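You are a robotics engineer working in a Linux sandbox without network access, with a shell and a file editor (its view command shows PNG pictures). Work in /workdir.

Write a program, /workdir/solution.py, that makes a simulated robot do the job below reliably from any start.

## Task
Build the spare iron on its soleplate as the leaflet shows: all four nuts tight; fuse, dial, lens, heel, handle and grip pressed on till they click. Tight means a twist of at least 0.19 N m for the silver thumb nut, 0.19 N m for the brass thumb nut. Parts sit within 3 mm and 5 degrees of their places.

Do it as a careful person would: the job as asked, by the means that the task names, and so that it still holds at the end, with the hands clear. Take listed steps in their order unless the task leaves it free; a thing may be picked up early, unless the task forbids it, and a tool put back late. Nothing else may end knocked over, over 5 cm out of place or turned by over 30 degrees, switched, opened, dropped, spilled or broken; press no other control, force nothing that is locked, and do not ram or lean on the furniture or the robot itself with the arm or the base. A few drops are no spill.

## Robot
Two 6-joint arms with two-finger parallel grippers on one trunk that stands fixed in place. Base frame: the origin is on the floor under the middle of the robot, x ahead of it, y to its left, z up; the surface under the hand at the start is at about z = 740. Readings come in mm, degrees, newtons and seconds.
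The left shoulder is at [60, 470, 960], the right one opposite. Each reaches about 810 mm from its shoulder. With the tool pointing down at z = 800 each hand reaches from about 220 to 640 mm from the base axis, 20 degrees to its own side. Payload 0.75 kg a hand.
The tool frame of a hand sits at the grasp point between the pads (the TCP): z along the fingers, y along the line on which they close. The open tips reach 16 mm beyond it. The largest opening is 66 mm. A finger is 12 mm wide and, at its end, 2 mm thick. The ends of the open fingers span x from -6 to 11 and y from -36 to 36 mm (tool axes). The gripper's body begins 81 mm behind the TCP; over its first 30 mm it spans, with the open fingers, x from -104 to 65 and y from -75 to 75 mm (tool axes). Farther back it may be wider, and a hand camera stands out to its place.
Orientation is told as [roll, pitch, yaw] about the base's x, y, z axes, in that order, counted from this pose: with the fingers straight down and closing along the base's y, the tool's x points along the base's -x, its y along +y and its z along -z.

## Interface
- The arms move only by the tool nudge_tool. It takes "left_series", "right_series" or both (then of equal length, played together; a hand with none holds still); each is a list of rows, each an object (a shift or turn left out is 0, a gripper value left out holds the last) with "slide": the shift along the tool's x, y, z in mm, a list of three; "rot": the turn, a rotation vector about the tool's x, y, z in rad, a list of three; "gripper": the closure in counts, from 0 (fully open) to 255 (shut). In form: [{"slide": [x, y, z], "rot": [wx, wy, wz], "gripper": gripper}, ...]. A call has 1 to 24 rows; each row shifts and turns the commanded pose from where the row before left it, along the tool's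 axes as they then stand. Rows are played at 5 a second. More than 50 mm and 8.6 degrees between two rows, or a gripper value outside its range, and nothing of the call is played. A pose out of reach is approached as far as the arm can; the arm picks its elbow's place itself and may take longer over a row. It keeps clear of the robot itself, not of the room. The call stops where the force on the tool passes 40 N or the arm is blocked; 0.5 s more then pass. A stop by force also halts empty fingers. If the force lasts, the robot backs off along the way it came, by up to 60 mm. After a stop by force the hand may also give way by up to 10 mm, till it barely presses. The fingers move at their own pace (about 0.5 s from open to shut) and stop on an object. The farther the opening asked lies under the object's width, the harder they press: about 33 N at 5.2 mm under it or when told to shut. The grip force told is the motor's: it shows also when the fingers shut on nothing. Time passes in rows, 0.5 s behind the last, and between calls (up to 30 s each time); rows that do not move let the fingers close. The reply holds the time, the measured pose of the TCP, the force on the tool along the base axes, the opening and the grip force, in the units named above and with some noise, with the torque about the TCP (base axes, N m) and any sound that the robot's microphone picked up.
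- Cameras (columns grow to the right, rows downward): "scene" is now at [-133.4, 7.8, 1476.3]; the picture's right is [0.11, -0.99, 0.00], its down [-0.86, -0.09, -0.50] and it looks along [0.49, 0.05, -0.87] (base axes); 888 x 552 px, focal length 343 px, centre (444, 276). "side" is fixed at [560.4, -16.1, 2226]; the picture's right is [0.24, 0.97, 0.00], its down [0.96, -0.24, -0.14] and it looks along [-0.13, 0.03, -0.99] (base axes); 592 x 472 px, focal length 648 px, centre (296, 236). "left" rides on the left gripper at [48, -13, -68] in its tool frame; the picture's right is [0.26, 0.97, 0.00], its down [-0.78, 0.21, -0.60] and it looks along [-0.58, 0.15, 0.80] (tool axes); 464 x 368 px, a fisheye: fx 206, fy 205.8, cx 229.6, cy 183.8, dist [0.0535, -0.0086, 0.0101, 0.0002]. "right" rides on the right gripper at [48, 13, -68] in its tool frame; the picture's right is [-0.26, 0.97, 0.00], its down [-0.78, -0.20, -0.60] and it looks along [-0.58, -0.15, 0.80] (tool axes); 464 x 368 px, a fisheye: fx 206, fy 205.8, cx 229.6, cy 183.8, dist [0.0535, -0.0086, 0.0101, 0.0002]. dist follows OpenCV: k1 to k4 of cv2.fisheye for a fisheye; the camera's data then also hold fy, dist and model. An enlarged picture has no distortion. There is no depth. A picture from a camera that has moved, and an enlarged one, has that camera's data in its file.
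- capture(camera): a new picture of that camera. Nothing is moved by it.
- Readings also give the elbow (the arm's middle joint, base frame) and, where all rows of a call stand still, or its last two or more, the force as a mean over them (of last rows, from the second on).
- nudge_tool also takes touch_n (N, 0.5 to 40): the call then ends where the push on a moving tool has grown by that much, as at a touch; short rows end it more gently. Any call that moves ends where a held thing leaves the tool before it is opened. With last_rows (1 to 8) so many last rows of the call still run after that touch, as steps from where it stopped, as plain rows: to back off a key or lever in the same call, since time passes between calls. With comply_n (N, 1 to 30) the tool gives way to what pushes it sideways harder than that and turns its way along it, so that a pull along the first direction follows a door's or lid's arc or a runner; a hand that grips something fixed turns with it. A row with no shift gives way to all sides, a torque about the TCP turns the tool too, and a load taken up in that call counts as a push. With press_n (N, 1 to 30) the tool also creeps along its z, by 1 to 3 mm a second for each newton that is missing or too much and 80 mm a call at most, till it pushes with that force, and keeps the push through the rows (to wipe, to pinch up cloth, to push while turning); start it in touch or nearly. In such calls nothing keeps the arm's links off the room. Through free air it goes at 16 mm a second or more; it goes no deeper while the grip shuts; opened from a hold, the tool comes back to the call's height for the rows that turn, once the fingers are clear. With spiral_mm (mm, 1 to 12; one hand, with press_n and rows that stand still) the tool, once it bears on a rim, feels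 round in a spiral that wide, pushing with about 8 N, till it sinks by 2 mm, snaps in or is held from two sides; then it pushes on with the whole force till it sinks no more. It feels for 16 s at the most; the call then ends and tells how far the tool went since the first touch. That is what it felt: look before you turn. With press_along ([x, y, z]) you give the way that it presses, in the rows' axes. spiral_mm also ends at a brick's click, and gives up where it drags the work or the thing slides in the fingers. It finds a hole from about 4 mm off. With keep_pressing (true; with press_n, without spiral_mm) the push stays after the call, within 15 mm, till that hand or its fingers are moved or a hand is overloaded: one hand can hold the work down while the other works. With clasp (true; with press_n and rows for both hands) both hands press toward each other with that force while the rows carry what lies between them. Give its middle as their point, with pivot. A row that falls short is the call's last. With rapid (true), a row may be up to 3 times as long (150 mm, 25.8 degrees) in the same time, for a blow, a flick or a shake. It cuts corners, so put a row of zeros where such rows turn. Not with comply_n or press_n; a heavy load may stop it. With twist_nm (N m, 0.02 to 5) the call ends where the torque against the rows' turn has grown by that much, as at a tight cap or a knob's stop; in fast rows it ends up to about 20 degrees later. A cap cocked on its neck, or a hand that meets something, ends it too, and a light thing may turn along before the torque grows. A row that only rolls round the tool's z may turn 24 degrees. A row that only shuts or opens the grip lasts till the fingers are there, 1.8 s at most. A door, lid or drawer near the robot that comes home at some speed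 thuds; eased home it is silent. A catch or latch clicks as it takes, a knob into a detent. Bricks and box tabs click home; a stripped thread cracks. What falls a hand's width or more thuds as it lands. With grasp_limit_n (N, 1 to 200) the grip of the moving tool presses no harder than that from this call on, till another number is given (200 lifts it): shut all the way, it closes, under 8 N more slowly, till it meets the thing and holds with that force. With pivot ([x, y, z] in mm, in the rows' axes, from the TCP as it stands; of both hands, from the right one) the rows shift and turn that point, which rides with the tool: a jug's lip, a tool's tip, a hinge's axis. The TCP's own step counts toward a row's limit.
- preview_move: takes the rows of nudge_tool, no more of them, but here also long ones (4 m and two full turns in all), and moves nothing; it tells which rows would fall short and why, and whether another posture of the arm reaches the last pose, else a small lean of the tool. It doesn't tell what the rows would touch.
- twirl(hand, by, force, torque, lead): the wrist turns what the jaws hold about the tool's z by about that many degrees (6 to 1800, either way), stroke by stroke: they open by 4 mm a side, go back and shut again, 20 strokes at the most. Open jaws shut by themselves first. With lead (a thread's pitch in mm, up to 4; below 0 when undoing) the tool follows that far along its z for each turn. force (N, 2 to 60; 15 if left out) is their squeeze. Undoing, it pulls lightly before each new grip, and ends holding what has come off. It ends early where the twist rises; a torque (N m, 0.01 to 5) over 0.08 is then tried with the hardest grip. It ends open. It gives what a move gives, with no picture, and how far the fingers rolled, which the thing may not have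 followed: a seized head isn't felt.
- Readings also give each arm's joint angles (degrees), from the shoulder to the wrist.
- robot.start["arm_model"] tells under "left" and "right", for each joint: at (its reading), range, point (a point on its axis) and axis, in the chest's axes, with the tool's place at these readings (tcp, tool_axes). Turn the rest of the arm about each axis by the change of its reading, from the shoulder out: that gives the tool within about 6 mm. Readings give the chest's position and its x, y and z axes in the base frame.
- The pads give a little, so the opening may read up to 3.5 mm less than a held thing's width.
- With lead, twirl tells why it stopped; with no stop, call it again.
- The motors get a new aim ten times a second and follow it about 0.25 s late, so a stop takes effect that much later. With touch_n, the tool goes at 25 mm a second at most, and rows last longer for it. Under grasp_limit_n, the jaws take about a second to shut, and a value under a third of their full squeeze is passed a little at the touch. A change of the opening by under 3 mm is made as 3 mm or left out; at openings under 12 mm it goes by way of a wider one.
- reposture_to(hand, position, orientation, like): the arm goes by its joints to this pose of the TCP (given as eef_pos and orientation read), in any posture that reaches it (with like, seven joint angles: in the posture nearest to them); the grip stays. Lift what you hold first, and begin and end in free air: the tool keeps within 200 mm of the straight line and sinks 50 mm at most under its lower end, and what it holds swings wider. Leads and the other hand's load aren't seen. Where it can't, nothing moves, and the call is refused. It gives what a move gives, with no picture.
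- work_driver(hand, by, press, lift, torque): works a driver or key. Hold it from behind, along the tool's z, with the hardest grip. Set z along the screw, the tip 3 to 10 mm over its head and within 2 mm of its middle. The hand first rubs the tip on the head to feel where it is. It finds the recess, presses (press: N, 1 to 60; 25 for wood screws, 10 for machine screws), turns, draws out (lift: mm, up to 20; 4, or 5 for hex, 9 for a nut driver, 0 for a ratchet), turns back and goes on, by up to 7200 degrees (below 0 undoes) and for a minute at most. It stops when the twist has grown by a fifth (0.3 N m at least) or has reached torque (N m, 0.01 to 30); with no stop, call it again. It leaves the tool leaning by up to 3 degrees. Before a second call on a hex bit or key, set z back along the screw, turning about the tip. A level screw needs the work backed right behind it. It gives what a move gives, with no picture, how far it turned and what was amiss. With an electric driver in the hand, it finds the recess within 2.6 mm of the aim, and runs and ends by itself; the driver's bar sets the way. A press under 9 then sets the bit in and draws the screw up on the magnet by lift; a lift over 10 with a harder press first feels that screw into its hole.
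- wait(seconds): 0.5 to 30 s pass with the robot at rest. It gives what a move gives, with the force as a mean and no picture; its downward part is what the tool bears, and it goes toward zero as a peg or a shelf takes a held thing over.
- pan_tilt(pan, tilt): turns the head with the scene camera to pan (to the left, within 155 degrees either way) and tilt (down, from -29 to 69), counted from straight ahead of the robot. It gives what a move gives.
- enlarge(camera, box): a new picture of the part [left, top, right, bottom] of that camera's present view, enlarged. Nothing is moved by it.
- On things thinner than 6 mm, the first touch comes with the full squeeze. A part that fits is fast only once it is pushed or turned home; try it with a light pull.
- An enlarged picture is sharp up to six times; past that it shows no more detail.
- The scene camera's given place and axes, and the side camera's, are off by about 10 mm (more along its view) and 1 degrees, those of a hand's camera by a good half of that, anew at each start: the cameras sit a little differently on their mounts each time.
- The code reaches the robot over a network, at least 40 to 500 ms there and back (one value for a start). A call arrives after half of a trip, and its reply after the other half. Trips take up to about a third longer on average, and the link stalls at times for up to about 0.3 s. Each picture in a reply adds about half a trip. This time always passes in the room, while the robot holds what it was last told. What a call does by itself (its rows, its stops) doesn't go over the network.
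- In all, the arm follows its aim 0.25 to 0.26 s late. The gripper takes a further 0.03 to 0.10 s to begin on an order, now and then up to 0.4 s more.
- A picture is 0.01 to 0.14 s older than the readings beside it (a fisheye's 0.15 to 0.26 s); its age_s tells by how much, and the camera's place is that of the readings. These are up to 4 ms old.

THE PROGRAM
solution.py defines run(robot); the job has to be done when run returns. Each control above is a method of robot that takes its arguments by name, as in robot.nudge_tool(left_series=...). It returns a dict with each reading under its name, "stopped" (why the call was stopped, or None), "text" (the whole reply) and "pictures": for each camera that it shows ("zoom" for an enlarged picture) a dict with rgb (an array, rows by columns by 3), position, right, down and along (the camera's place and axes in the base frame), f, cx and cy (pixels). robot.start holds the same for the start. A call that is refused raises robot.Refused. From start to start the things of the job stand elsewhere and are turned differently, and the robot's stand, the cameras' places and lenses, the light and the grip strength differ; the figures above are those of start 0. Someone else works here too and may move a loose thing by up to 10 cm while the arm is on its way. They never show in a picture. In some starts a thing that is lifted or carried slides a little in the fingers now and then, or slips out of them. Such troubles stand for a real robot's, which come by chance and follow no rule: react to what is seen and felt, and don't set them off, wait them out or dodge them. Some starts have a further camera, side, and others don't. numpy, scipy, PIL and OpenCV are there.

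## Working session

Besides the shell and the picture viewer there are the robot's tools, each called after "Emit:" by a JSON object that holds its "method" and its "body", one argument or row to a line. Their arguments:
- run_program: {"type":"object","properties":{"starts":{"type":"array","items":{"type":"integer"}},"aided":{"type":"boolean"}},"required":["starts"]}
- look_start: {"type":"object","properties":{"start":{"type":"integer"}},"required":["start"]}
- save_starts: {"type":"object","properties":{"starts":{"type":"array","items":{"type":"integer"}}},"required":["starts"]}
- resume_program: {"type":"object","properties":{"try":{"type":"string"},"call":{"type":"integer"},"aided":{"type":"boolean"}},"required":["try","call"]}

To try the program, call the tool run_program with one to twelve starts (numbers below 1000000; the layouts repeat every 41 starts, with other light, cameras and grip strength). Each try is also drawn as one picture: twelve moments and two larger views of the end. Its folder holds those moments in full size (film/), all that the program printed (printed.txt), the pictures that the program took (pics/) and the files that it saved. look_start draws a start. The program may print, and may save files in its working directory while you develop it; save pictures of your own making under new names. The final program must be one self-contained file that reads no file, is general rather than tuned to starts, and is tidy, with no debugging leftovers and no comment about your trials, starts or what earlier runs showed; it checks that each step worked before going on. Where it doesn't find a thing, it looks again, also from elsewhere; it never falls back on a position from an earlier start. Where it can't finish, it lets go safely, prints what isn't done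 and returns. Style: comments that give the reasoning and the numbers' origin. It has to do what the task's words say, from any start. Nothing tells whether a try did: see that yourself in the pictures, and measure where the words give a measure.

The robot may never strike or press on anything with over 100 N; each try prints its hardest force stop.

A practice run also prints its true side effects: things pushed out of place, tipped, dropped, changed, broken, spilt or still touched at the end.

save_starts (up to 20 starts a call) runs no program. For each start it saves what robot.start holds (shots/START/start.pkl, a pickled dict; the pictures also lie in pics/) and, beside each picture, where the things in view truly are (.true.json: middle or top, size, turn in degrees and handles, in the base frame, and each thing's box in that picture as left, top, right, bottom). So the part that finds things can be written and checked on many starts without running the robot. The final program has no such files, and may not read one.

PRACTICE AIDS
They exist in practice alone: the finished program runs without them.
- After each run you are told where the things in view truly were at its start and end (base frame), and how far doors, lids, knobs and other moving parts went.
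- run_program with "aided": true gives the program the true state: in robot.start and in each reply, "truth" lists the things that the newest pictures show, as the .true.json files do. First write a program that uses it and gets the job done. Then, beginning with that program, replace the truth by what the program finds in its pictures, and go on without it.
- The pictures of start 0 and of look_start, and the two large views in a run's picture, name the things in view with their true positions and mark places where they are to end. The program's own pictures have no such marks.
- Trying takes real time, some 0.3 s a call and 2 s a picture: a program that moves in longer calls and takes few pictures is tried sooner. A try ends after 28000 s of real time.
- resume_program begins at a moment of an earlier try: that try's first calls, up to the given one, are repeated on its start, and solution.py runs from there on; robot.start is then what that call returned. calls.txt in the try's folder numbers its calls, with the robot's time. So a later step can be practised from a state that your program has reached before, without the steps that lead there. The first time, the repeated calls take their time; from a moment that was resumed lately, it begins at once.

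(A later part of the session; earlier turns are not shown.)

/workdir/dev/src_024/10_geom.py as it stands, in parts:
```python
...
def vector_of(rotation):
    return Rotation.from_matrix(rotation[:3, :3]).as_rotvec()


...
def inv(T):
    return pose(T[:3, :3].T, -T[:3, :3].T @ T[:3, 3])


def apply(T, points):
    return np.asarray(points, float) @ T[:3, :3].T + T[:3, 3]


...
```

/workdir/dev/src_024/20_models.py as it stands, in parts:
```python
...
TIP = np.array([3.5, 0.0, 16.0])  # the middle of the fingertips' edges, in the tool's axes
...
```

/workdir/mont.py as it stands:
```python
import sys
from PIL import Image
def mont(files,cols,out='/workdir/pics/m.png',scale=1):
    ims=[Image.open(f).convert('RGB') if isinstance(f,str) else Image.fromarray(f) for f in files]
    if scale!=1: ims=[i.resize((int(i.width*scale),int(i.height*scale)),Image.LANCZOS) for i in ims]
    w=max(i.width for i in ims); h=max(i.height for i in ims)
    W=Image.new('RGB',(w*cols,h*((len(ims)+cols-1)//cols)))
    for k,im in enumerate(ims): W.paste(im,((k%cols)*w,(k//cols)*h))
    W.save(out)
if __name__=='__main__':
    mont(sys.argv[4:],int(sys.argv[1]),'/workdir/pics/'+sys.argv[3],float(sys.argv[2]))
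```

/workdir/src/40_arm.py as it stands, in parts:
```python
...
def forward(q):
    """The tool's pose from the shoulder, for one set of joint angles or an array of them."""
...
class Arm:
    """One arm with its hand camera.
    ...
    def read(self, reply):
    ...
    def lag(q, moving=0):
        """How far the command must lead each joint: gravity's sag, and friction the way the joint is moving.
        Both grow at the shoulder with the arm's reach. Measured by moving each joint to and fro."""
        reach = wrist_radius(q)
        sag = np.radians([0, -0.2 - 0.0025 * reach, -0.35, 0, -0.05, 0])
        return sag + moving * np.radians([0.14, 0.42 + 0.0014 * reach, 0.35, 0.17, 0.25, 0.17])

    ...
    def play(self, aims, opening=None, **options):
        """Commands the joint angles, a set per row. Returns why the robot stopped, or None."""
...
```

```bash
cd /workdir && export OMP_NUM_THREADS=1 OPENBLAS_NUM_THREADS=1 && cat > /tmp/d2.py <<'EOF'
exec(open('/workdir/dev/dv.py').read())
run,way,a,b=sys.argv[1],int(sys.argv[2]),int(sys.argv[3]),int(sys.argv[4])
D=np.loadtxt('/workdir/runs/%s/play.txt'%run)
d=D[(D[:,1]==way)&(D[:,0]>=a)&(D[:,0]<=b)&(D[:,2]>int(os.environ.get('N',2)))]
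for r in d:
    aim,q,mv=r[3:9],r[9:15],r[15:21]
    print(int(r[0]),int(r[2]),mv.round(0).astype(int),np.degrees(aim-Arm.lag(q,0)-q).round(2),np.degrees(q).round(0))
EOF
python3 /tmp/d2.py 025_start21 1 340 900 | head -60; grep -A1 "^#34[6-9] \|^#35[0-2] " runs/025_start21/spy.txt | cut -c1-600
```

```text
340 14 [ 1  1 -1 -1  1  1] [ 0.01  2.11 -2.13 -0.47  0.89 -0.17] [-34.  64.  40. -29.  66.  80.]
341 12 [-1  1 -1  1  1 -1] [ 0.05  1.82 -1.67 -0.09  0.57  0.06] [-52.  63.  41.  37.  65. -67.]
345 14 [ 1  1 -1 -1  1  1] [ 0.08  2.1  -2.14 -0.27  0.97 -0.03] [-34.  64.  41. -29.  66.  80.]
346 12 [-1  1 -1  1  1 -1] [ 0.09  2.06 -2.17 -0.19  0.97  0.27] [-52.  63.  42.  37.  65. -67.]
348 14 [ 1  1 -1 -1  1  1] [ 16.63   9.59 -17.06 -64.03  15.04 136.62] [-51.  56.  56.  34.  52. -57.]
349 4 [-1  1 -1  1  1 -1] [-0.09  1.65 -1.3   0.15  0.57  0.37] [-52.  63.  41.  37.  65. -67.]
351 14 [ 1  1 -1 -1  1  1] [ 17.35   7.2  -12.25 -65.12   9.97 140.81] [-51.  58.  51.  36.  57. -61.]
352 3 [-1  1 -1  1  1 -1] [-0.18  1.61 -1.14  0.34  0.44 -0.13] [-52.  63.  41.  37.  65. -67.]
356 5 [-1 -1 -1 -1  1  1] [ 0.03 -1.78  0.18 -0.18 -0.24  0.21] [-52.  61.  38.  35.  71. -64.]
357 12 [ 1  1  1  1 -1 -1] [-0.33  1.32  0.12 -0.03  0.12 -0.04] [ -48.   28.  112.   69.   41. -109.]
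361 5 [-1  1 -1  1 -1 -1] [-0.26  0.93  0.01  1.02 -0.16 -0.66] [ -48.   33.  112.   75.   40. -116.]
369 4 [ 1 -1  1 -1  1  1] [ 0.04 -1.27  0.55 -0.28  0.18  0.65] [ -48.   31.  112.   74.   40. -114.]
371 14 [-1  1 -1 -1 -1  1] [ 0.07  1.31 -0.88 -0.04 -0.32  0.49] [-52.  57.  46.  24.  43. -26.]
389 7 [ 1  1 -1 -1  1  1] [ 0.3   1.56 -0.13 -0.44  0.49  0.2 ] [-46.  59.  51. -11.  33.  27.]
391 5 [ 1 -1 -1  1  1 -1] [ 0.   -1.46 -0.33  0.29 -0.24 -0.42] [-46.  56.  50.  -9.  39.  25.]
396 17 [ 1 -1  1  1  1 -1] [ 0.22 -0.54  0.02 -0.05  1.14  0.01] [ 16. -35. 123.   0.  91.  16.]
456 15 [-1  1 -1 -1 -1 -1] [ 0.12  0.22  1.3  -0.57 -0.8   0.24] [-21.  63.  38. -22.  75. -96.]
460 4 [ 1  1  1 -1 -1  1] [ 0.06  1.21  0.25 -0.34  0.24 -0.08] [-21.  64.  39. -23.  72. -94.]
469 4 [-1 -1 -1  1  1 -1] [-0.1  -2.11  0.63 -0.23 -0.18  0.04] [-21.  65.  37. -23.  74. -94.]
471 6 [-1  1  1  1 -1 -1] [-0.46  1.55 -0.72  0.01 -0.07 -0.78] [ -33.   55.   52.  -22.   63. -105.]
475 3 [-1  1 -1 -1 -1  1] [-0.36  0.61  0.13 -0.44 -0.34 -0.01] [ -33.   58.   50.  -23.   63. -104.]
487 5 [ 0 -1 -1  1  1 -1] [-0.08 -1.8  -0.18  0.29  0.46 -0.63] [ -33.   56.   49.  -22.   66. -105.]
492 23 [ 1  1  1  1 -1  1] [-0.14  0.52  1.17  0.35  0.07 -0.17] [-27.  51.  69.  53.  61.  85.]
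496 3 [-1  1  1 -1 -1 -1] [-0.4   0.57  1.01 -0.01  0.33 -0.14] [-27.  51.  69.  52.  61.  85.]
505 4 [-1 -1  1 -1  1  1] [-0.13 -2.11  0.97  0.04  0.3  -0.17] [-27.  52.  68.  52.  60.  86.]
508 13 [-1  1 -1 -1 -1  1] [-0.42  0.79  0.8   0.54 -0.37 -0.69] [-55.  62.  41.  43.  59. 116.]
512 4 [-1  1  1  1 -1 -1] [-0.32  1.43 -0.66 -0.12  0.53  0.51] [-55.  62.  44.  45.  56. 113.]
538 18 [-1  1 -1 -1  1 -1] [-0.41  1.62 -0.81 -0.14  0.9  -0.2 ] [-55.  63.  43.  45.  56. 113.]
541 3 [-1 -1 -1 -1  1  1] [-0.16 -1.07 -1.51 -0.61  1.08  0.91] [-56.  62.  44.  45.  57. 113.]
545 3 [-1  1 -1 -1  1  1] [-0.26  1.18 -0.99  0.12  1.08  0.02] [-55.  63.  43.  44.  57. 114.]
569 18 [-1  1 -1 -1  1 -1] [-0.45  1.29 -0.18  0.03  0.7  -0.55] [-55.  64.  42.  44.  57. 113.]
572 3 [-1 -1 -1 -1  1  1] [-0.41 -1.27 -0.4   0.25  0.48 -0.1 ] [-55.  62.  42.  44.  58. 114.]
576 3 [-1  1  1  1 -1 -1] [-0.41  1.12 -0.44  0.22  0.71  0.05] [-55.  63.  43.  44.  57. 114.]
600 18 [-1  1 -1 -1  1 -1] [-0.41  1.16  0.18  0.13  0.28 -0.58] [-55.  64.  42.  44.  57. 114.]
604 3 [-1 -1  1 -1  1  1] [-0.37 -1.58 -0.42  0.11  0.82  0.16] [-55.  63.  43.  43.  57. 115.]
606 8 [-1  1  1  1 -1 -1] [-0.31  0.77 -0.45 -0.5   0.53  0.75] [-71.  50.  76.  57.  52.  82.]
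616 5 [-1 -1  1 -1  1  1] [-0.26 -0.98 -0.8  -0.81  1.43  0.97] [-70.  48.  77.  55.  52.  85.]
618 25 [ 1 -1  1 -1  1 -1] [ 0.19 -0.64  0.04 -0.22  1.06 -0.52] [ 16. -35. 123.   0.  91.  17.]
664 19 [-1  1 -1  1 -1  1] [-0.74  0.62 -0.39 -0.24  0.73 -0.19] [-46.  28. 104.  24.  62.  54.]
668 5 [-1  1  1  1 -1 -1] [-0.6   0.76  0.59  0.2   0.27 -0.71] [-46.  30. 106.  25.  56.  52.]
677 4 [-1 -1 -1 -1  1  1] [-0.23 -1.33 -0.27 -0.27  0.86 -0.03] [-46.  29. 106.  24.  57.  53.]
680 23 [ 1  1 -1 -1 -1 -1] [-0.2   1.01 -0.32 -0.06 -0.22 -0.36] [ -41.   58.   37.   -3.   70. -151.]
706 18 [-1  1 -1  1 -1 -1] [-0.49  1.19  0.88  0.61 -0.53 -0.74] [ -41.   60.   37.   -4.   69. -150.]
709 3 [-1 -1 -1  1  1 -1] [-0.3  -1.35 -0.44  0.08  1.1  -0.62] [ -41.   59.   37.   -3.   70. -150.]
737 18 [-1  1 -1  1 -1 -1] [-0.41  1.82 -0.32  0.55  0.22 -0.85] [ -41.   59.   38.   -4.   69. -150.]
740 3 [-1 -1 -1  1  1 -1] [-0.43 -1.75 -0.38  0.37  0.53 -1.01] [ -41.   59.   36.   -4.   71. -150.]
766 18 [-1  1 -1  1 -1 -1] [-0.56  1.68 -0.08  0.75 -0.02 -1.01] [ -40.   58.   39.   -5.   67. -150.]
769 3 [-1 -1 -1  1  1 -1] [-0.51 -1.62 -0.61  0.62  0.69 -1.01] [ -41.   58.   38.   -4.   69. -150.]
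771 9 [-1  1  1 -1 -1  1] [-0.32  0.56  0.03  0.62  0.51 -1.09] [ -49.   41.   88.  -18.   41. -115.]
779 5 [-1 -1 -1  1  1 -1] [-0.36 -1.46 -0.5   0.31  0.71 -0.81] [ -49.   38.   88.  -16.   44. -117.]
780 15 [ 1 -1  1  1  1  1] [ 0.02 -0.79 -0.29  0.16  1.32  0.35] [ 17. -35. 124.   0.  91.  16.]
794 17 [-1  1 -1  1 -1  1] [-0.48  1.42 -1.56  0.27  0.76  0.2 ] [-55.  41.  80.  16.  77.  38.]
798 4 [-1  1 -1  1  1 -1] [-0.53  0.9  -0.65  0.31  0.82 -0.43] [-57.  47.  77.  19.  79.  36.]
807 4 [-1 -1 -1 -1  1  1] [-0.28 -1.66 -0.14 -0.    0.72  0.03] [-57.  46.  76.  19.  80.  36.]
809 18 [ 1  1 -1 -1 -1  1] [-0.06  0.37  0.29  0.07 -0.06  0.14] [-47.  58.  39.  16.  68. 153.]
838 18 [-1  1 -1  1  1 -1] [-0.32  1.64 -0.07 -0.25  0.85 -0.2 ] [-47.  55.  47.  18.  61. 151.]
841 3 [-1 -1 -1 -1  1  1] [-0.4  -1.65 -0.74 -0.09  1.12  0.11] [-47.  55.  46.  18.  62. 151.]
867 18 [-1  1 -1  1  1 -1] [-0.43  1.51  0.22  0.23  0.72 -0.63] [-47.  54.  49.  20.  58. 149.]
870 3 [-1 -1 -1 -1  1  1] [-0.36 -1.88 -0.4  -0.08  0.75  0.37] [-47.  54.  49.  19.  59. 149.]
896 18 [-1  1 -1  1  1 -1] [-0.4   1.98 -0.69 -0.03  1.11 -0.34] [-48.  52.  55.  23.  52. 146.]
#346 nudge_tool {'left_series': 12, 'rapid': True}
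   clock: 573.3 | left_force: [-13.2, 17.2, 3.0] | left_torque: [-0.17, 0.02, -0.09] | left_width: 35.1 | left_finger_force: 0.0 | left_joint angles: [52.4, 63.2, 0.0, 41.7, -37.0, 65.0, 67.2] | right_force: [0.0, -0.5, 0.3] | right_torque: [-0.03, -0.03, 0.0] | right_width: 65.9 | right_finger_force: 0.1 | right_joint angles: [-16.7, -36.2, 0.0, 123.7, -0.1, 91.9, -16.7] | left joints allow a turn about the tool's z of: [240.0, -100.0] | stops so far: 2, the hardest at 40 N
#347 nudge_tool {'left_series': 14, 'rapid': True, 'twist_nm': 0.25}
   clock: 575.2 | left_force: [-10.8, 11.9, -2.4] | left_torque: [-0.03, 0.0, -0.03] | left_width: 22.6 | left_finger_force: 32.9 | left_joint angles: [50.5, 55.8, 0.0, 56.0, -34.2, 51.0, 56.5] | right_force: [1.2, -0.6, 0.3] | right_torque: [0.0, 0.01, -0.03] | right_width: 65.9 | right_finger_force: 0.0 | right_joint angles: [-16.7, -36.2, 0.0, 123.7, -0.1, 91.9, -16.7] | left joints allow a turn about the tool's z of: [230.0, -110.0] | stops so far: 2, the hardest at 40 N | stopped in row 4 (left hand): the torque grew by the amount asked; the commanded pose is now the measured one
#348 reposture_to {'hand': 'left', 'position': [531.4465232252173, 35.25695556207046, 821.455940707825], 'orientation': [7.166495076841077, -34.49562168370428, -13.630875308656872], 'like': [50.5, 55.8, 0.0, 56.0, -34.2, 51.0, 56.5]}
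   clock: 576.2 | left_force: [5.5, -9.4, 1.1] | left_torque: [0.29, 0.16, 0.31] | left_width: 22.2 | left_finger_force: 32.9 | left_joint angles: [50.6, 56.1, 0.0, 55.5, -34.3, 51.6, 56.9] | right_force: [0.1, -0.1, 0.0] | right_torque: [-0.01, 0.03, 0.02] | right_width: 65.9 | right_finger_force: 0.1 | right_joint angles: [-16.7, -36.2, 0.0, 123.7, -0.1, 91.9, -16.7] | stops so far: 2, the hardest at 40 N
#349 nudge_tool {'left_series': 4, 'rapid': True}
   clock: 578.1 | left_force: [-13.9, 17.8, 2.3] | left_torque: [-0.19, 0.02, -0.14] | left_width: 35.1 | left_finger_force: 0.0 | left_joint angles: [52.2, 63.5, 0.0, 41.0, -36.7, 65.3, 67.3] | right_force: [0.2, 0.2, 0.1] | right_torque: [0.01, 0.0, -0.01] | right_width: 65.9 | right_finger_force: 0.0 | right_joint angles: [-16.7, -36.2, 0.0, 123.7, -0.1, 91.9, -16.7] | left joints allow a turn about the tool's z of: [240.0, -100.0] | stops so far: 2, the hardest at 40 N
#350 nudge_tool {'left_series': 14, 'rapid': True, 'twist_nm': 0.25}
   clock: 579.9 | left_force: [-10.1, 14.1, -1.2] | left_torque: [-0.13, 0.04, -0.17] | left_width: 22.2 | left_finger_force: 32.6 | left_joint angles: [51.3, 58.5, 0.0, 50.7, -35.4, 56.6, 61.0] | right_force: [-0.1, 0.5, -0.6] | right_torque: [-0.01, -0.01, 0.0] | right_width: 65.9 | right_finger_force: 0.1 | right_joint angles: [-16.7, -36.2, 0.0, 123.7, -0.1, 91.9, -16.7] | left joints allow a turn about the tool's z of: [230.0, -110.0] | stops so far: 2, the hardest at 40 N | stopped in row 4 (left hand): the torque grew by the amount asked; the commanded pose is now the measured one
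#351 reposture_to {'hand': 'left', 'position': [532.5494989859762, 34.35110096171911, 822.8912830817317], 'orientation': [7.648261607127462, -34.983252783712345, -8.498046693887696], 'like': [51.3, 58.5, 0.0, 50.7, -35.4, 56.6, 61.0]}
   clock: 580.8 | left_force: [2.0, -1.9, -0.3] | left_torque: [0.05, 0.07, 0.02] | left_width: 22.2 | left_finger_force: 33.6 | left_joint angles: [51.4, 58.5, 0.0, 50.6, -35.5, 56.7, 61.2] | right_force: [0.1, -0.9, -0.8] | right_torque: [-0.01, 0.0, 0.0] | right_width: 65.9 | right_finger_force: 0.0 | right_joint angles: [-16.7, -36.2, 0.0, 123.7, -0.1, 91.9, -16.7] | stops so far: 2, the hardest at 40 N
#352 nudge_tool {'left_series': 3, 'rapid': True}
   clock: 582.5 | left_force: [-12.6, 16.3, 1.9] | left_torque: [-0.19, -0.03, -0.15] | left_width: 35.1 | left_finger_force: 0.1 | left_joint angles: [52.1, 63.6, 0.0, 40.8, -36.5, 65.4, 66.9] | right_force: [0.6, 0.4, 0.1] | right_torque: [-0.02, -0.03, -0.02] | right_width: 65.9 | right_finger_force: 0.0 | right_joint angles: [-16.7, -36.2, 0.0, 123.7, -0.1, 91.9, -16.7] | left joints allow a turn about the tool's z of: [240.0, -100.0] | stops so far: 2, the hardest at 40 N
```

```bash
cd /workdir && export OMP_NUM_THREADS=1 OPENBLAS_NUM_THREADS=1 && cat > /tmp/d3.py <<'EOF'
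exec(open('/workdir/dev/dv.py').read())
import re
for run in sys.argv[1:]:
    D=np.loadtxt('/workdir/runs/%s/play.txt'%run); spy=open('/workdir/runs/%s/spy.txt'%run).read()
    rep=[(int(a),b) for a,b in re.findall(r"#(\d+) reposture_to \{'hand': '(\w)",spy)]
    for way,c in ((1,'l'),(-1,'r')):
        d=D[(D[:,1]==way)&(abs(np.degrees(D[:,10])+35.5)<2)]
        ev=[(n,'R') for n,b in rep if b==c]
        for r in d:
            aim,q,mv=r[3:9],r[9:15],r[15:21]
            e=aim-Arm.lag(q,mv); E=forward(q)@inv(forward(e))
            ev.append((int(r[0]),'%s %s'%((forward(q)[:3,3]-forward(e)[:3,3]).round(1),np.degrees(vector_of(E)).round(1))))
        print(run,c,' '.join('R%d'%n if t=='R' else '\n    #%d %s'%(n,t) for n,t in sorted(ev)))
EOF
python3 /tmp/d3.py 025_start21 025_start35 025_start30 025_start0
```

```text
025_start21 l R1 
    #29 [ 0.  -0.5  2.4] [ 0.1 -0.3 -0.4] R58 R141 R143 
    #162 [0.  0.2 0.7] [-0.  -0.4 -0.1] R348 R351 
    #396 [ 1.6  1.  -1.3] [ 0.4 -0.6  0.1] 
    #618 [ 1.7  0.5 -1.5] [ 0.2 -0.5 -0.4] 
    #780 [ 1.6  0.9 -3.7] [ 0.1 -0.3  0.3] 
    #912 [ 1.5  1.8 -1.8] [ 0.  -0.3 -0.3] 
    #1049 [ 2.1 -1.9 -0.6] [ 0.2 -0.3 -0.2] 
    #1187 [ 4.1  0.9 -2.5] [ 0.2 -0.6  0. ] 
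    #1328 [ 2.9  1.9 -0.2] [ 0.2 -0.4  0. ] R1464 
    #1492 [ 0.1 -1.7  1.2] [ 0.2 -0.7 -0.1] 
    #1592 [ 1.2 -1.2  2.4] [ 0.3 -0.5  0. ] R1710 R1764 R1767 
    #1773 [-0.9 -1.3  2.9] [ 0.3 -0.6  0.1] 
    #1890 [-0.6 -1.   0.2] [ 0.1 -0.4  0.1] 
    #1904 [-1.1 -0.6 -0.2] [-0.   0.1  0.2] 
    #1918 [1.3 0.1 2.1] [-0.  -0.5 -0.1] 
    #1932 [ 0.4 -0.4 -0. ] [-0.  -0.1 -0.1] 
    #1946 [-1.  -0.7 -1.3] [ 0.1  0.5 -0.3] 
    #1960 [-1.  -0.7 -1.3] [ 0.1  0.5 -0.3]
025_start21 r R2 
    #41 [-1.   0.3  0.7] [-0.1 -0.5 -0. ] R398 R446 R449 
    #455 [ 0.3 -0.9  2.2] [-0.1 -0.6 -0. ] 
    #663 [0.6 2.7 2.7] [ 0.  -0.4 -0.1] 
    #1499 [-0.2 -0.4  2.2] [-0.2 -0.4  0.4] 
    #1707 [-1.5  2.7  0.2] [-0.2 -0.4 -0.1] 
    #1876 [-2.2  3.3 -1.5] [ 0.  -0.5  0.1]
025_start35 l R1 
    #23 [ 0.1 -0.3  1.6] [ 0.3 -0.6 -0.1] R213 R268 R271 R373 R401 R411 R414 
    #513 [ 0.2 -0.3 -0. ] [ 0.5 -0.6 -0.1] 
    #635 [1.5 1.2 3.8] [-0.  -0.4 -0.1] 
    #708 [-0.3 -0.1 -0.1] [ 0.3 -0.6 -0.2] 
    #786 [ 1.1 -1.   1.5] [ 0.1 -0.5 -0.1] R901 R904 
    #910 [2.  0.7 0.9] [ 0.3 -0.2  0. ] R1083 
    #1084 [0.9 1.1 0.4] [-0.  -0.4 -0.2]
025_start35 r R2 
    #36 [ 0.6 -1.4  1.6] [-0.4 -0.5  0.1] 
    #663 [0.3 0.2 1.3] [-0.1 -0.3  0.2] 
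    #744 [-0.4 -0.6  1.9] [ 0.  -0.5  0.1] 
    #814 [ 0.8 -1.9  0.7] [ 0.1 -0.4 -0. ] 
    #961 [ 0.4 -2.2 -1.2] [ 0.2 -0.6  0. ]
025_start30 l R1 
    #28 [0.9 2.2 1.4] [ 0.2 -0.4 -0.1] R262 R265 R359 R362 
    #599 [-0.7 -0.2  1.2] [ 0.2 -0.5 -0.2] 
    #1056 [-0.9  0.5 -0.9] [-0.  -0.6 -0.2] R1072 
    #1301 [ 0.  -1.2  4. ] [-0.  -0.3 -0.3] 
    #1550 [-1.5 -2.1 -0. ] [ 0.3 -0.2  0.1] 
    #1608 [ 1.2 -0.8  3. ] [ 0.4 -0.4  0.1] R1799 R1802 
    #1808 [ 0.  -1.5  3.4] [ 0.4 -0.4  0. ] R1880 R1883 
    #1889 [-0.7  0.4  3.4] [ 0.2 -0.5  0. ] R1949 
    #1950 [2.  0.8 1.8] [ 0.2 -0.5 -0.3] R1977 
    #1978 [0.  0.3 2.5] [ 0.2 -0.7 -0.4] 
    #1992 [-108.3  475.7  155.4] [-38.2  27.9  84.7] 
    #1993 [-4.1 -2.3 -3.8] [ 0.1  0.7 -0.7]
025_start30 r R2 
    #39 [1.5 0.5 1.6] [-0.2 -0.5 -0. ] 
    #1334 [1.1 1.  2.2] [-0.1 -0.4  0.1] R1649 
    #1659 [-1.3  1.2 -0.7] [-0.4 -0.7 -0.1] 
    #1840 [0.7 1.1 0.6] [-0.2 -0.7 -0.1] R1904 
    #1906 [-0.1  0.1  1. ] [-0.1 -0.6  0.2]
025_start0 l R1 
    #22 [-0.3 -1.1  2.7] [ 0.4 -0.7 -0.3] R210 
    #211 [-0.1 -1.4  2.6] [ 0.3 -0.5  0. ] R292 R295 
    #305 [-0.5  0.   2.1] [ 0.1 -0.4  0.2] 
    #317 [-0.3  0.2  1.6] [ 0.1 -0.5  0.4] 
    #329 [-0.5 -1.1  1.1] [ 0.4 -0.3  0.2] 
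    #341 [-1.6  0.1  0.3] [ 0.3 -0.2  0.3] 
    #353 [1.8 0.5 0.4] [ 0.4 -0.6  0.1] 
    #365 [-0.1  2.4 -0.9] [ 0.3 -0.4  0.4] 
    #377 [0.4 0.9 1.3] [ 0.4 -0.5 -0.2]
025_start0 r R2 
    #33 [-1.2  1.2  1. ] [-0.1 -0.6  0.1]
```

```bash
cd /workdir && export OMP_NUM_THREADS=1 OPENBLAS_NUM_THREADS=1 && cat > dev/trace.py <<'EOF'
exec(open('/workdir/dev/dv.py').read())
run,a,b=sys.argv[1],int(sys.argv[2]),int(sys.argv[3])
D=np.loadtxt('/workdir/runs/%s/play.txt'%run); d=D[(D[:,0]>=a)&(D[:,0]<=b)]; p0=None
B=np.array([[0,-1,0],[1,0,0],[0,0,1]])
for r in d:
    aim,q,mv=r[3:9],r[9:15],r[15:21]
    p=B@apply(forward(q),TIP); c=B@apply(forward(aim-Arm.lag(q,mv)),TIP); p0=c if p0 is None else p0
    print(int(r[0]),int(r[2]),'at',(p-p0).round(1),'cmd',(c-p0).round(1),'mv',mv.round(1),'F',(B@r[22:25]).round(0),'load %.0f w %.1f'%(r[21],r[-1]))
EOF
python3 dev/trace.py 025_start21 684 709;  python3 dev/trace.py 025_start21 741 769
```

```text
684 2 at [-0.9  3.7  5.7] cmd [0. 0. 0.] mv [-1. -1.  1. -1. -1.  1.] F [ 8. 10.  1.] load 0 w 14.4
685 1 at [-1.7  1.8 -7.3] cmd [ 0. -0. -3.] mv [-1.  1.  1.  1. -1. -1.] F [-15. -16.   1.] load 0 w 14.4
686 1 at [-0.6  1.7 -7.7] cmd [ 0. -0. -3.] mv [-1. -1.  1. -1. -1.  1.] F [16. 19. -2.] load 0 w 14.4
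687 1 at [-1.2  0.7 -7.8] cmd [ 0. -0. -3.] mv [-1. -1. -1.  1.  1. -1.] F [ 2.  1. -4.] load 0 w 14.4
688 1 at [-1.2  0.8 -7.2] cmd [ 0. -0. -3.] mv [-1. -1. -1.  1.  1. -1.] F [ 3.  2. -5.] load 0 w 14.4
689 1 at [-0.2  2.  -7.6] cmd [ 0.1 -0.1 -9.7] mv [-1.  -0.7  1.   1.  -1.  -1. ] F [ 2.  2. -0.] load 0 w 14.4
690 1 at [ 0.3  2.6 -7.5] cmd [  0.1  -0.1 -11.5] mv [-1.   1.  -1.   0.8  1.  -1. ] F [-14. -16.   5.] load 0 w 14.4
691 1 at [ 0.   2.4 -7.5] cmd [ -2.3  -2.7 -16.5] mv [-1.  1.  1.  1.  1. -1.] F [ 4.  5. 10.] load 0 w 14.4
692 1 at [-0.   2.3 -7.4] cmd [ -0.9  -2.6 -16.5] mv [-1.  1. -1.  1.  1. -1.] F [-13. -15.   7.] load 0 w 14.4
693 1 at [-0.5  2.4 -7.2] cmd [ -1.9  -1.3 -16.5] mv [-1.  1.  1.  1.  1. -1.] F [ 4.  5. 13.] load 0 w 14.4
694 1 at [-0.5  2.4 -7.2] cmd [ -3.4  -1.9 -16.3] mv [-1.   0.3  1.   1.  -1.  -1. ] F [-2. -4.  4.] load 0 w 14.4
695 1 at [-0.5  2.1 -7.6] cmd [ -3.5  -3.5 -16.3] mv [-1.  -1.   1.   0.8 -1.  -1. ] F [14. 17.  3.] load 0 w 14.4
696 1 at [-0.7  2.3 -7.2] cmd [ -1.9  -4.  -16.6] mv [-1.   1.   1.   1.  -0.4 -1. ] F [-6. -5.  9.] load 0 w 14.4
697 1 at [ 0.6  3.4 -7.1] cmd [  0.4  -2.6 -16.3] mv [-1.  1. -1.  1.  1. -1.] F [-15. -15.   8.] load 0 w 14.4
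698 1 at [ 1.4  3.9 -5.1] cmd [ -0.2  -0.8 -16.3] mv [-1. -1.  1.  1. -1. -1.] F [-6. -6. -1.] load 0 w 14.4
699 1 at [ 1.1  4.  -4.9] cmd [ -1.8   0.2 -15.7] mv [-0.4 -1.   1.   0.2 -1.  -1. ] F [ 2.  3. -0.] load 0 w 14.4
700 1 at [-0.7  2.9 -7.8] cmd [ -3.6  -0.2 -15.7] mv [ 1.  -1.   1.  -0.8 -1.   0.5] F [16. 17.  1.] load 0 w 14.4
701 1 at [-1.9  1.7 -7.5] cmd [ -4.9  -1.8 -16.9] mv [-1. -1.  1.  1. -1. -1.] F [16. 17.  3.] load 0 w 14.4
702 1 at [-2.4  1.4 -7.5] cmd [ -4.9  -3.7 -16.5] mv [-1. -1.  1.  1. -1. -1.] F [15. 17.  2.] load 0 w 14.4
703 1 at [-3.4  0.3 -7.7] cmd [ -3.7  -5.2 -16.5] mv [-1. -1.  1.  1. -1. -1.] F [14. 18.  2.] load 0 w 14.4
704 1 at [-3.5  0.5 -7.3] cmd [ -1.9  -5.5 -16.7] mv [-1.   1.  -0.3  1.   1.  -1. ] F [-4. -2. 10.] load 0 w 14.4
705 1 at [-2.5  1.5 -6.9] cmd [ -0.2  -4.5 -16.4] mv [-1.  1. -1.  1.  1. -1.] F [-15. -16.   8.] load 0 w 14.4
706 18 at [-0.7  2.8 -7.5] cmd [ -1.7  -2.  -14.3] mv [-1.  1. -1.  1. -1. -1.] F [-12. -14.   7.] load 0 w 14.4
707 1 at [ 0.2  3.5 -7.7] cmd [ 0.1 -0.1 -9.9] mv [-1. -1.  1.  1. -1. -1.] F [4. 4. 0.] load 0 w 14.4
708 1 at [ 1.7  3.5 -7.4] cmd [  0.1  -0.1 -11.7] mv [-1. -1.  1. -1. -1. -1.] F [ 9.  9. -1.] load 0 w 14.4
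709 3 at [0.  3.3 4. ] cmd [-0.   0.1  5. ] mv [-1. -1. -1.  1.  1. -1.] F [12. 15. -2.] load 0 w 14.4
741 1 at [ 2.9  4.9 18.2] cmd [0. 0. 0.] mv [-1. -1. -1.  1.  1. -1.] F [8. 8. 3.] load 0 w 14.1
744 2 at [ 2.   3.4 13.2] cmd [ 5.2  0.3 16. ] mv [-1. -1.  1. -1. -1. -1.] F [16. 19. -2.] load 0 w 14.1
745 1 at [ 2.1  2.7 10.5] cmd [ 5.3  0.3 13.1] mv [-1. -1.  1.  1. -1. -1.] F [11. 12. -2.] load 0 w 14.1
746 1 at [1.6 1.5 8.4] cmd [ 5.3  0.3 13.1] mv [-1.  -1.   1.   1.   0.2 -1. ] F [16. 20. -2.] load 0 w 14.1
747 1 at [2.5 1.9 8.7] cmd [ 5.3  0.3 13.1] mv [-1.  0. -1.  1.  1. -1.] F [-6. -5. -1.] load 0 w 14.1
748 1 at [2.7 1.  9.4] cmd [ 5.3  0.3 13.1] mv [-1. -1. -1.  0.  1. -1.] F [ 0. -0. -4.] load 0 w 14.1
749 1 at [6.3 2.9 8.9] cmd [5.3 0.3 6.9] mv [-1.   1.  -1.  -0.9 -1.  -1. ] F [ -9. -12.   4.] load 0 w 14.1
750 1 at [6.3 2.9 8.8] cmd [5.3 0.2 5.1] mv [-1.  1.  1.  1.  1. -1.] F [ 8.  8. 13.] load 0 w 14.1
751 1 at [5.6 2.5 8.7] cmd [ 2.9 -2.4 -0.1] mv [-1.  1.  1.  1.  1. -1.] F [-4. -6. 10.] load 0 w 14.1
752 1 at [5.1 2.2 8.6] cmd [ 4.3 -2.3 -0.3] mv [-1.  1. -1.  1.  1. -1.] F [ 6.  8. 12.] load 0 w 14.1
753 1 at [5.3 2.4 8.7] cmd [ 3.4 -1.  -0.5] mv [-1.  1. -1.  1.  1. -1.] F [-1. -1. 10.] load 0 w 14.1
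754 1 at [5.3 2.3 8.8] cmd [ 1.8 -1.5 -0.3] mv [-0.7  1.   1.   1.   1.  -1. ] F [-0. -2. 10.] load 0 w 14.1
755 1 at [4.4 1.4 8.4] cmd [ 1.8 -3.2 -0.2] mv [-1. -1.  1.  1. -1. -1.] F [14. 17.  2.] load 0 w 14.1
756 1 at [4.1 1.4 8.8] cmd [ 3.3 -3.7 -0.6] mv [-1.  1.  1.  1.  1. -1.] F [ 0. -1.  9.] load 0 w 14.1
757 1 at [5.1 2.4 8.9] cmd [ 5.6 -2.3 -0.4] mv [-1.  1. -1.  1.  1. -1.] F [-10. -12.   8.] load 0 w 14.1
758 1 at [5.9 3.7 9. ] cmd [ 5.  -0.5 -0.3] mv [-1.   1.   1.   0.3 -0.3 -1. ] F [-11. -13.   9.] load 0 w 14.1
759 1 at [5.8 3.5 9. ] cmd [ 3.4  0.4 -0.1] mv [-0.6  1.   1.   0.9  1.  -1. ] F [ 7.  8. 12.] load 0 w 14.1
760 1 at [5.9 3.3 8.6] cmd [ 1.6  0.1 -0.2] mv [ 1.  -0.8  1.  -0.7 -1.   1. ] F [16. 16.  3.] load 0 w 14.1
761 1 at [3.6 1.9 8.6] cmd [ 0.3 -1.4 -0.4] mv [ 0.4 -1.   1.   1.  -1.   1. ] F [15. 17.  2.] load 0 w 14.1
762 1 at [2.7 1.5 8.6] cmd [ 0.3 -3.4 -0.4] mv [-1. -1.  1.  1. -1. -1.] F [15. 18.  2.] load 0 w 14.1
763 1 at [2.5 1.7 9. ] cmd [ 1.5 -4.8 -0.4] mv [-1.  1.  1.  1.  1. -1.] F [-4. -5.  9.] load 0 w 14.1
764 1 at [2.5 1.7 9.1] cmd [ 3.3 -5.1 -0.1] mv [-1.   1.   1.  -0.1  1.  -1. ] F [-9. -8.  9.] load 0 w 14.1
765 1 at [3.7 2.3 9. ] cmd [ 5.  -4.1 -0.1] mv [-1.   1.  -1.   0.8  1.  -1. ] F [-14. -15.   7.] load 0 w 14.1
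766 18 at [3.7 2.6 8.7] cmd [ 3.6 -1.6  1.6] mv [-1.  1. -1.  1. -1. -1.] F [-5. -5. 10.] load 0 w 14.1
767 1 at [3.8 2.8 8.8] cmd [5.3 0.2 6.3] mv [-1.  1.  1.  1. -1. -1.] F [-2. -0. 10.] load 0 w 14.1
768 1 at [4.  2.9 8.8] cmd [5.4 0.2 4.8] mv [-1.  1.  1.  1. -1. -1.] F [-3. -3.  9.] load 0 w 14.1
769 3 at [ 3.1  1.9 15.7] cmd [ 5.2  0.4 21.1] mv [-1. -1. -1.  1.  1. -1.] F [-1. -2. -5.] load 0 w 14.1
```

```bash
cd /workdir && export OMP_NUM_THREADS=1 OPENBLAS_NUM_THREADS=1 && python3 dev/trace.py 025_start21 134 146; python3 dev/trace.py 025_start2 123 134;  python3 dev/trace.py 025_start19 128 134; grep -A1 "^#14[0-3] " runs/025_start21/spy.txt | cut -c1-250; ls runs/025_start21; head -3 runs/025_start21/calls.txt | cut -c1-300; grep "^ *140" runs/025_start21/calls.txt | head -2| cut -c1-900
```

```text
134 1 at [0.8 1.1 1. ] cmd [0. 0. 0.] mv [ 1.  1. -1.  1. -1. -1.] F [ -4. -14.   7.] load 0 w 62.2
135 1 at [1.5 1.4 0.3] cmd [-0.  -0.  -0.1] mv [ 1. -1.  1.  1. -1.  1.] F [ 2.  6. -4.] load 0 w 62.2
136 2 at [1.6 2.1 1.9] cmd [  1.7  -2.2 -12.1] mv [ 1. -1.  1.  1. -1.  1.] F [ 1.  5. -0.] load 0 w 32.6
137 4 at [-1.4 -4.4 17.4] cmd [ 1.3  1.8 31.7] mv [ 1. -1.  1. -1.  1.  1.] F [  6.  16. -12.] load 0 w 32.6
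138 3 at [ 1.6  1.  28.1] cmd [ 3.8  7.2 44.7] mv [ 1. -1. -1. -1. -1.  1.] F [-0.  0. -9.] load 9 w 32.6
141 13 at [-11.6  -7.8  42.6] cmd [ 306.5 -192.4  117.3] mv [-1.  1. -1.  1. -1. -1.] F [ -3. -10.  -5.] load 9 w 32.6
143 23 at [-26.7 -18.5  40.5] cmd [-199.9 -298.8   26.5] mv [ 1.  1.  1. -1. -1. -1.] F [ -4. -12.  -5.] load 9 w 32.6
144 1 at [-25.8 -16.1  39.2] cmd [-24.9 -13.3  46.2] mv [ 0.   1.  -0.3  1.  -1.  -1. ] F [-2. -5. -0.] load 9 w 32.6
145 1 at [-25.9 -17.1  35.7] cmd [-24.9 -13.3  45. ] mv [ 0.1  1.  -0.6 -1.   1.   1. ] F [ -5. -12.   0.] load 9 w 32.6
146 1 at [-25.  -17.1  33. ] cmd [-24.9 -13.2  41.4] mv [ 0.4  1.  -0.5  0.3 -0.4  0.8] F [-3. -9.  1.] load 9 w 32.6
123 1 at [ 0.2  1.  -0.6] cmd [0. 0. 0.] mv [ 0.1  1.  -1.  -1.  -1.   1. ] F [ -3. -15.   6.] load 0 w 54.9
124 2 at [-0.2  1.4 -0.6] cmd [ 0.5  2.5 10.1] mv [ 0.1  1.  -1.  -1.  -1.   1. ] F [0. 3. 0.] load 0 w 32.7
125 4 at [-0.5 -4.2 12.4] cmd [-0.1  1.6 29.6] mv [ 0.1 -1.   1.   1.   1.  -1. ] F [  3.  18. -11.] load 0 w 32.7
126 3 at [ 0.3  0.9 25.5] cmd [ 1.   9.3 45.3] mv [-1. -1. -1.  1.  1. -1.] F [  0.  -1. -10.] load 11 w 32.7
129 21 at [ -2.6 -17.2  16.7] cmd [-142.5 -309.7   29.4] mv [ 1.  1.  1. -1. -1.  1.] F [ 0. -3. -3.] load 11 w 32.7
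131 22 at [ -4.4 -35.2   9.1] cmd [-145.8 -291.2   26.8] mv [-1.  1.  1.  1. -1. -1.] F [ -1. -10.  -5.] load 11 w 32.7
132 1 at [ -4.  -32.1  11.1] cmd [ -3.5 -27.6  17.9] mv [ 0.   1.  -0.6 -0.8 -1.   0.9] F [ -2. -12.   0.] load 11 w 32.7
133 1 at [ -4.3 -31.6   9.2] cmd [ -3.5 -27.6  16.4] mv [ 0.3  1.   1.  -1.   0.7  1. ] F [-1. -2. -0.] load 11 w 32.7
134 2 at [ -4.4 -31.7   9. ] cmd [ -3.3 -25.1  24.9] mv [ 0.3  1.   1.  -1.   0.7  1. ] F [-1. -6. -0.] load 0 w 50.7
128 1 at [-0.8 -0.9 -0.9] cmd [0. 0. 0.] mv [ 0.6  1.   1.  -1.  -1.   1. ] F [-0.  4.  2.] load 0 w 66.0
129 2 at [-0.5 -1.  -1. ] cmd [-0.4  4.1 12.1] mv [ 0.6  1.   1.  -1.  -1.   1. ] F [-1.  9. -2.] load 0 w 56.2
130 4 at [-1.9 -4.7 16.9] cmd [-1.  -0.7 28.5] mv [ 0.6 -1.   1.   1.   1.  -1. ] F [ -1.  15. -11.] load 0 w 56.2
131 2 at [-1.7 -1.4 27.2] cmd [ 0.1  3.5 38.6] mv [ 1. -1. -1. -1.  1. -1.] F [ 0.  2. -8.] load 10 w 56.2
134 13 at [ 386.5 -161.3  103.2] cmd [ 384.3 -161.6  101.6] mv [-1.  1.  1. -1. -1.  1.] F [-3. -4. -4.] load 10 w 0.0
#140 nudge_tool {'left_series': 14}
   clock: 214.2 | left_force: [-2.2, 0.4, -0.7] | left_torque: [0.13, 0.18, 0.08] | left_width: 32.6 | left_finger_force: 33.0 | left_joint angles: [20.3, 56.3, 0.0, 57.2, -37.4, 38.7, -139.0] | right_force: [-0.5, -0.5, 0.7] | right_torque: [0.02, 0
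#141 reposture_to {'hand': 'left', 'position': [716.3632170794783, 307.74402665642333, 836.5771601744216], 'orientation': [-14.571730694188354, 40.60066449904804, 171.76162544566537], 'like': [20.3, 56.3, 0.0, 57.2, -37.4, 38.7, -139.0]}
   clock: 215.1 | left_force: [-10.4, 3.4, -5.4] | left_torque: [-0.04, -0.1, -0.14] | left_width: 32.6 | left_finger_force: 32.5 | left_joint angles: [20.2, 56.4, 0.0, 57.2, -37.3, 38.4, -139.0] | right_force: [1.1, -0.4, 0.2] | right_torque: [-0.02
#142 nudge_tool {'left_series': 24}
   clock: 216.7 | left_force: [5.6, -3.5, -1.4] | left_torque: [0.02, 0.19, 0.14] | left_width: 32.6 | left_finger_force: 33.0 | left_joint angles: [19.9, 56.0, 0.0, 57.4, -37.0, 43.3, -137.3] | right_force: [0.3, -0.1, 0.3] | right_torque: [0.04, -0
#143 reposture_to {'hand': 'left', 'position': [706.7387343033633, 323.4267233685076, 832.9401568489859], 'orientation': [-15.199591662241515, 37.79008965082712, 175.86085872107023], 'like': [19.9, 56.0, 0.0, 57.4, -37.0, 43.3, -137.3]}
   clock: 217.7 | left_force: [-12.3, 4.4, -5.4] | left_torque: [-0.03, -0.06, -0.09] | left_width: 32.6 | left_finger_force: 32.8 | left_joint angles: [20.0, 56.1, 0.0, 57.2, -36.9, 43.4, -137.5] | right_force: [-0.3, 0.6, 0.2] | right_torque: [-0.0
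calls.txt
film
film.png
fits
notes.txt
pics
play.txt
printed.txt
solution.py
spy.txt
1 2.4 s reposture_to
2 4.4 s reposture_to
3 5.7 s pan_tilt
140 214.2 s nudge_tool
1400 1872.8 s nudge_tool
```

```bash
cd /workdir && grep -v " neighbour " runs/025_start21/notes.txt | sed -n '/STEP fuse/,/STEP skirt/p' | cut -c1-140; n=$(grep "clicked fuse" runs/025_start21/notes.txt | sed 's/#\([0-9]*\).*/\1/'); python3 dev/trace.py 025_start21 $((n-6)) $((n+3)); grep -h "seat brass" runs/02[345]_*/notes.txt | awk '{printf "%s ", $7}'; echo;  grep -h "seat silver" runs/025_*/notes.txt | awk '{printf "%s ", $7}'; echo; grep -A1 "^#108[0-2] " runs/025_start35/spy.txt | cut -c1-640 | sed 's/right_force.*left joints/../'
```

```text
#1544 t2066 l STEP fuse 
#1544 t2066 l route fuse 1.3 0 37 False
#1550 t2081 l sight  0.7 569 [-3.   2.2  0.2] [0.1 0.2 0.4] 6.8
#1550 t2081 l examine fuse [120] sup 0.68 n373 step [ 1.2 -0.9  2. ] [-0.6 -0.3  1. ]
#1554 t2088 l sight  0.7 616 [-3.5 -1.2 -2.1] [-0.   0.2 -0.1] 4.2
#1554 t2088 l examine fuse [121] sup 0.69 n381 step [ 0.5 -0.3  1.9] [-0.   3.2  0.7]
#1554 t2088 l route fuse 1.0 0 37 False
#1559 t2101 l sight  0.7 476 [-1.1 -0.4 -0.6] [ 0.2  0.2 -0.2] 1.6
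#1559 t2101 l examine fuse [122] sup 0.55 n408 step [-0.   1.1 -1.7] [-2.3  1.9  2.1]
#1567 t2110 l grasp fuse -0.8 [ 0.1  0.1 -0.8] 17.7 [-12.1  44.1  86.3  30.4  23.8 -27.5]
#1568 t2111 l width fuse 13.3 13.7
#1569 t2113 l hoist  0.0 [ 0.2 -1.3 -3.1] 481.9 574.1 None
#1570 t2113 l hold fuse [123] sup 0.50 n223 step [-0.1 -0.6  0.7] [ 3.  -0.9  0. ]
#1574 t2117 l sight  0.6 370 [ 1.4 -0.  -0.7] [-0.1 -0.1 -0. ] 1.7
#1574 t2117 l hold fuse [124] sup 0.58 n336 step [ 0.1 -0.2  0.1] [-1.2 -1.7 -1. ]
#1574 t2117 l guide fuse [125] sup 0.34 n540 step [ 1.3 -0.4  0.1] [-0.  0. -0.]
#1583 t2126 l entry fuse 2.1 5.7 [-0.1 -0.5  2.1] 0.1
#1585 t2128 l seat fuse 2.0 0.1 [0.8 0.8 2. ]
#1586 t2129 l push  12 [0.7 1.  1.9] [8.6 7.4 8.3] None False
#1587 t2130 l push  20 [-0.   0.4  2.1] [ 5.1  5.3 12. ] None False
#1588 t2131 l push  28 [-0.4  0.3  2.2] [-2.7 -0.1 15.2] None False
#1589 t2132 l push  36 [-0.5 -0.3  1.3] [-1.1  1.1 16.1] None True
#1591 t2135 l clicked fuse 0.7 1.3 0.2 [ 0.7 -0.1  1.3]
#1591 t2135 l STEP skirt 
1585 1 at [0.8 0.7 3.9] cmd [0. 0. 0.] mv [-1.  1.  1.  1. -1. -1.] F [-3. -3.  8.] load 0 w 12.9
1586 1 at [0.7 0.9 3.8] cmd [ -4.3  -4.9 -10.2] mv [-0.5  0.5  0.5 -0.5  0.5 -0.5] F [8. 8. 8.] load 0 w 12.9
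1587 1 at [-0.1  0.4  4.1] cmd [ -7.3  -8.3 -18.9] mv [-0.5  0.5  0.5 -0.5  0.5  0.2] F [ 5.  5. 12.] load 0 w 12.9
1588 1 at [-0.4  0.3  4.2] cmd [-10.4 -11.8 -27.2] mv [-0.3  0.5  0.5 -0.5  0.5  0.4] F [-3. -0. 15.] load 0 w 12.9
1589 1 at [-0.6 -0.3  3.2] cmd [-13.6 -15.4 -35.6] mv [-0.4  0.5  0.5 -0.5  0.5 -0.5] F [-1.  1. 16.] load 0 w 12.9
1590 2 at [-1.  -2.4 -2.8] cmd [ 1.3  2.2 10.9] mv [-0.4  0.5  0.5 -0.5  0.5 -0.5] F [-5. -6. -1.] load 0 w 17.8
1591 5 at [-1.8 -3.9 49.9] cmd [-1.6 -2.8 52.4] mv [-0.4 -1.  -1.  -1.   1.   1. ] F [-2.  0. -6.] load 0 w 17.8
1592 15 at [-448.1 -312.1  251.2] cmd [-449.2 -313.4  248.8] mv [ 1. -1.  1. -1.  1.  1.] F [-1.  7.  3.] load 0 w 17.8
1593 16 at [-628.3   27.9   25.8] cmd [-626.5   28.2   24.8] mv [ 1.  1. -1.  1. -1.  1.] F [  3. -13.   2.] load 0 w 65.9
1594 1 at [-628.5   28.5   25.8] cmd [-626.9   28.4   34.6] mv [ 1.  1. -1.  1. -1.  1.] F [-2.  5. -0.] load 0 w 65.9
11.0 5.2 10.5 4.4 16.0 6.1 5.8 6.2 4.7 12.0 6.3 9.3 13.3 8.8 5.6 5.6 5.1 9.6 5.2 
7.6 9.6 8.1 6.2 6.4 7.4 9.5 5.0 7.3 4.6 
#1080 nudge_tool {'left_series': 1}
   clock: 1666.2 | left_force: [6.3, -7.0, -1.1] | left_torque: [0.12, 0.21, 0.13] | left_width: 35.4 | left_finger_force: 0.1 | left_joint angles: [47.8, 64.1, 0.0, 31.6, -30.8, 64.8, 64.4] | .. allow a turn about the tool's z of: [240.0, -110.0]
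#1081 nudge_tool {'left_series': 1}
   clock: 1667.0 | left_force: [-0.3, -0.3, -0.4] | left_torque: [0.17, 0.21, 0.13] | left_width: 35.4 | left_finger_force: 0.0 | left_joint angles: [47.8, 64.0, 0.0, 31.6, -30.8, 64.8, 64.4] | .. allow a turn about the tool's z of: [240.0, -110.0]
#1082 nudge_tool {'left_series': 13, 'rapid': True, 'twist_nm': 0.25}
   clock: 1669.6 | left_force: [-0.9, 0.8, -0.2] | left_torque: [-0.19, -0.11, -0.04] | left_width: 0.0 | left_finger_force: 24.1 | left_joint angles: [41.0, 48.9, 0.0, 61.5, -10.8, 32.1, 14.7] | .. allow a turn about the tool's z of: [190.0, -160.0] | stopped in row 6 (left hand): the held thing left the tool; the commanded pose is now the measured one
```

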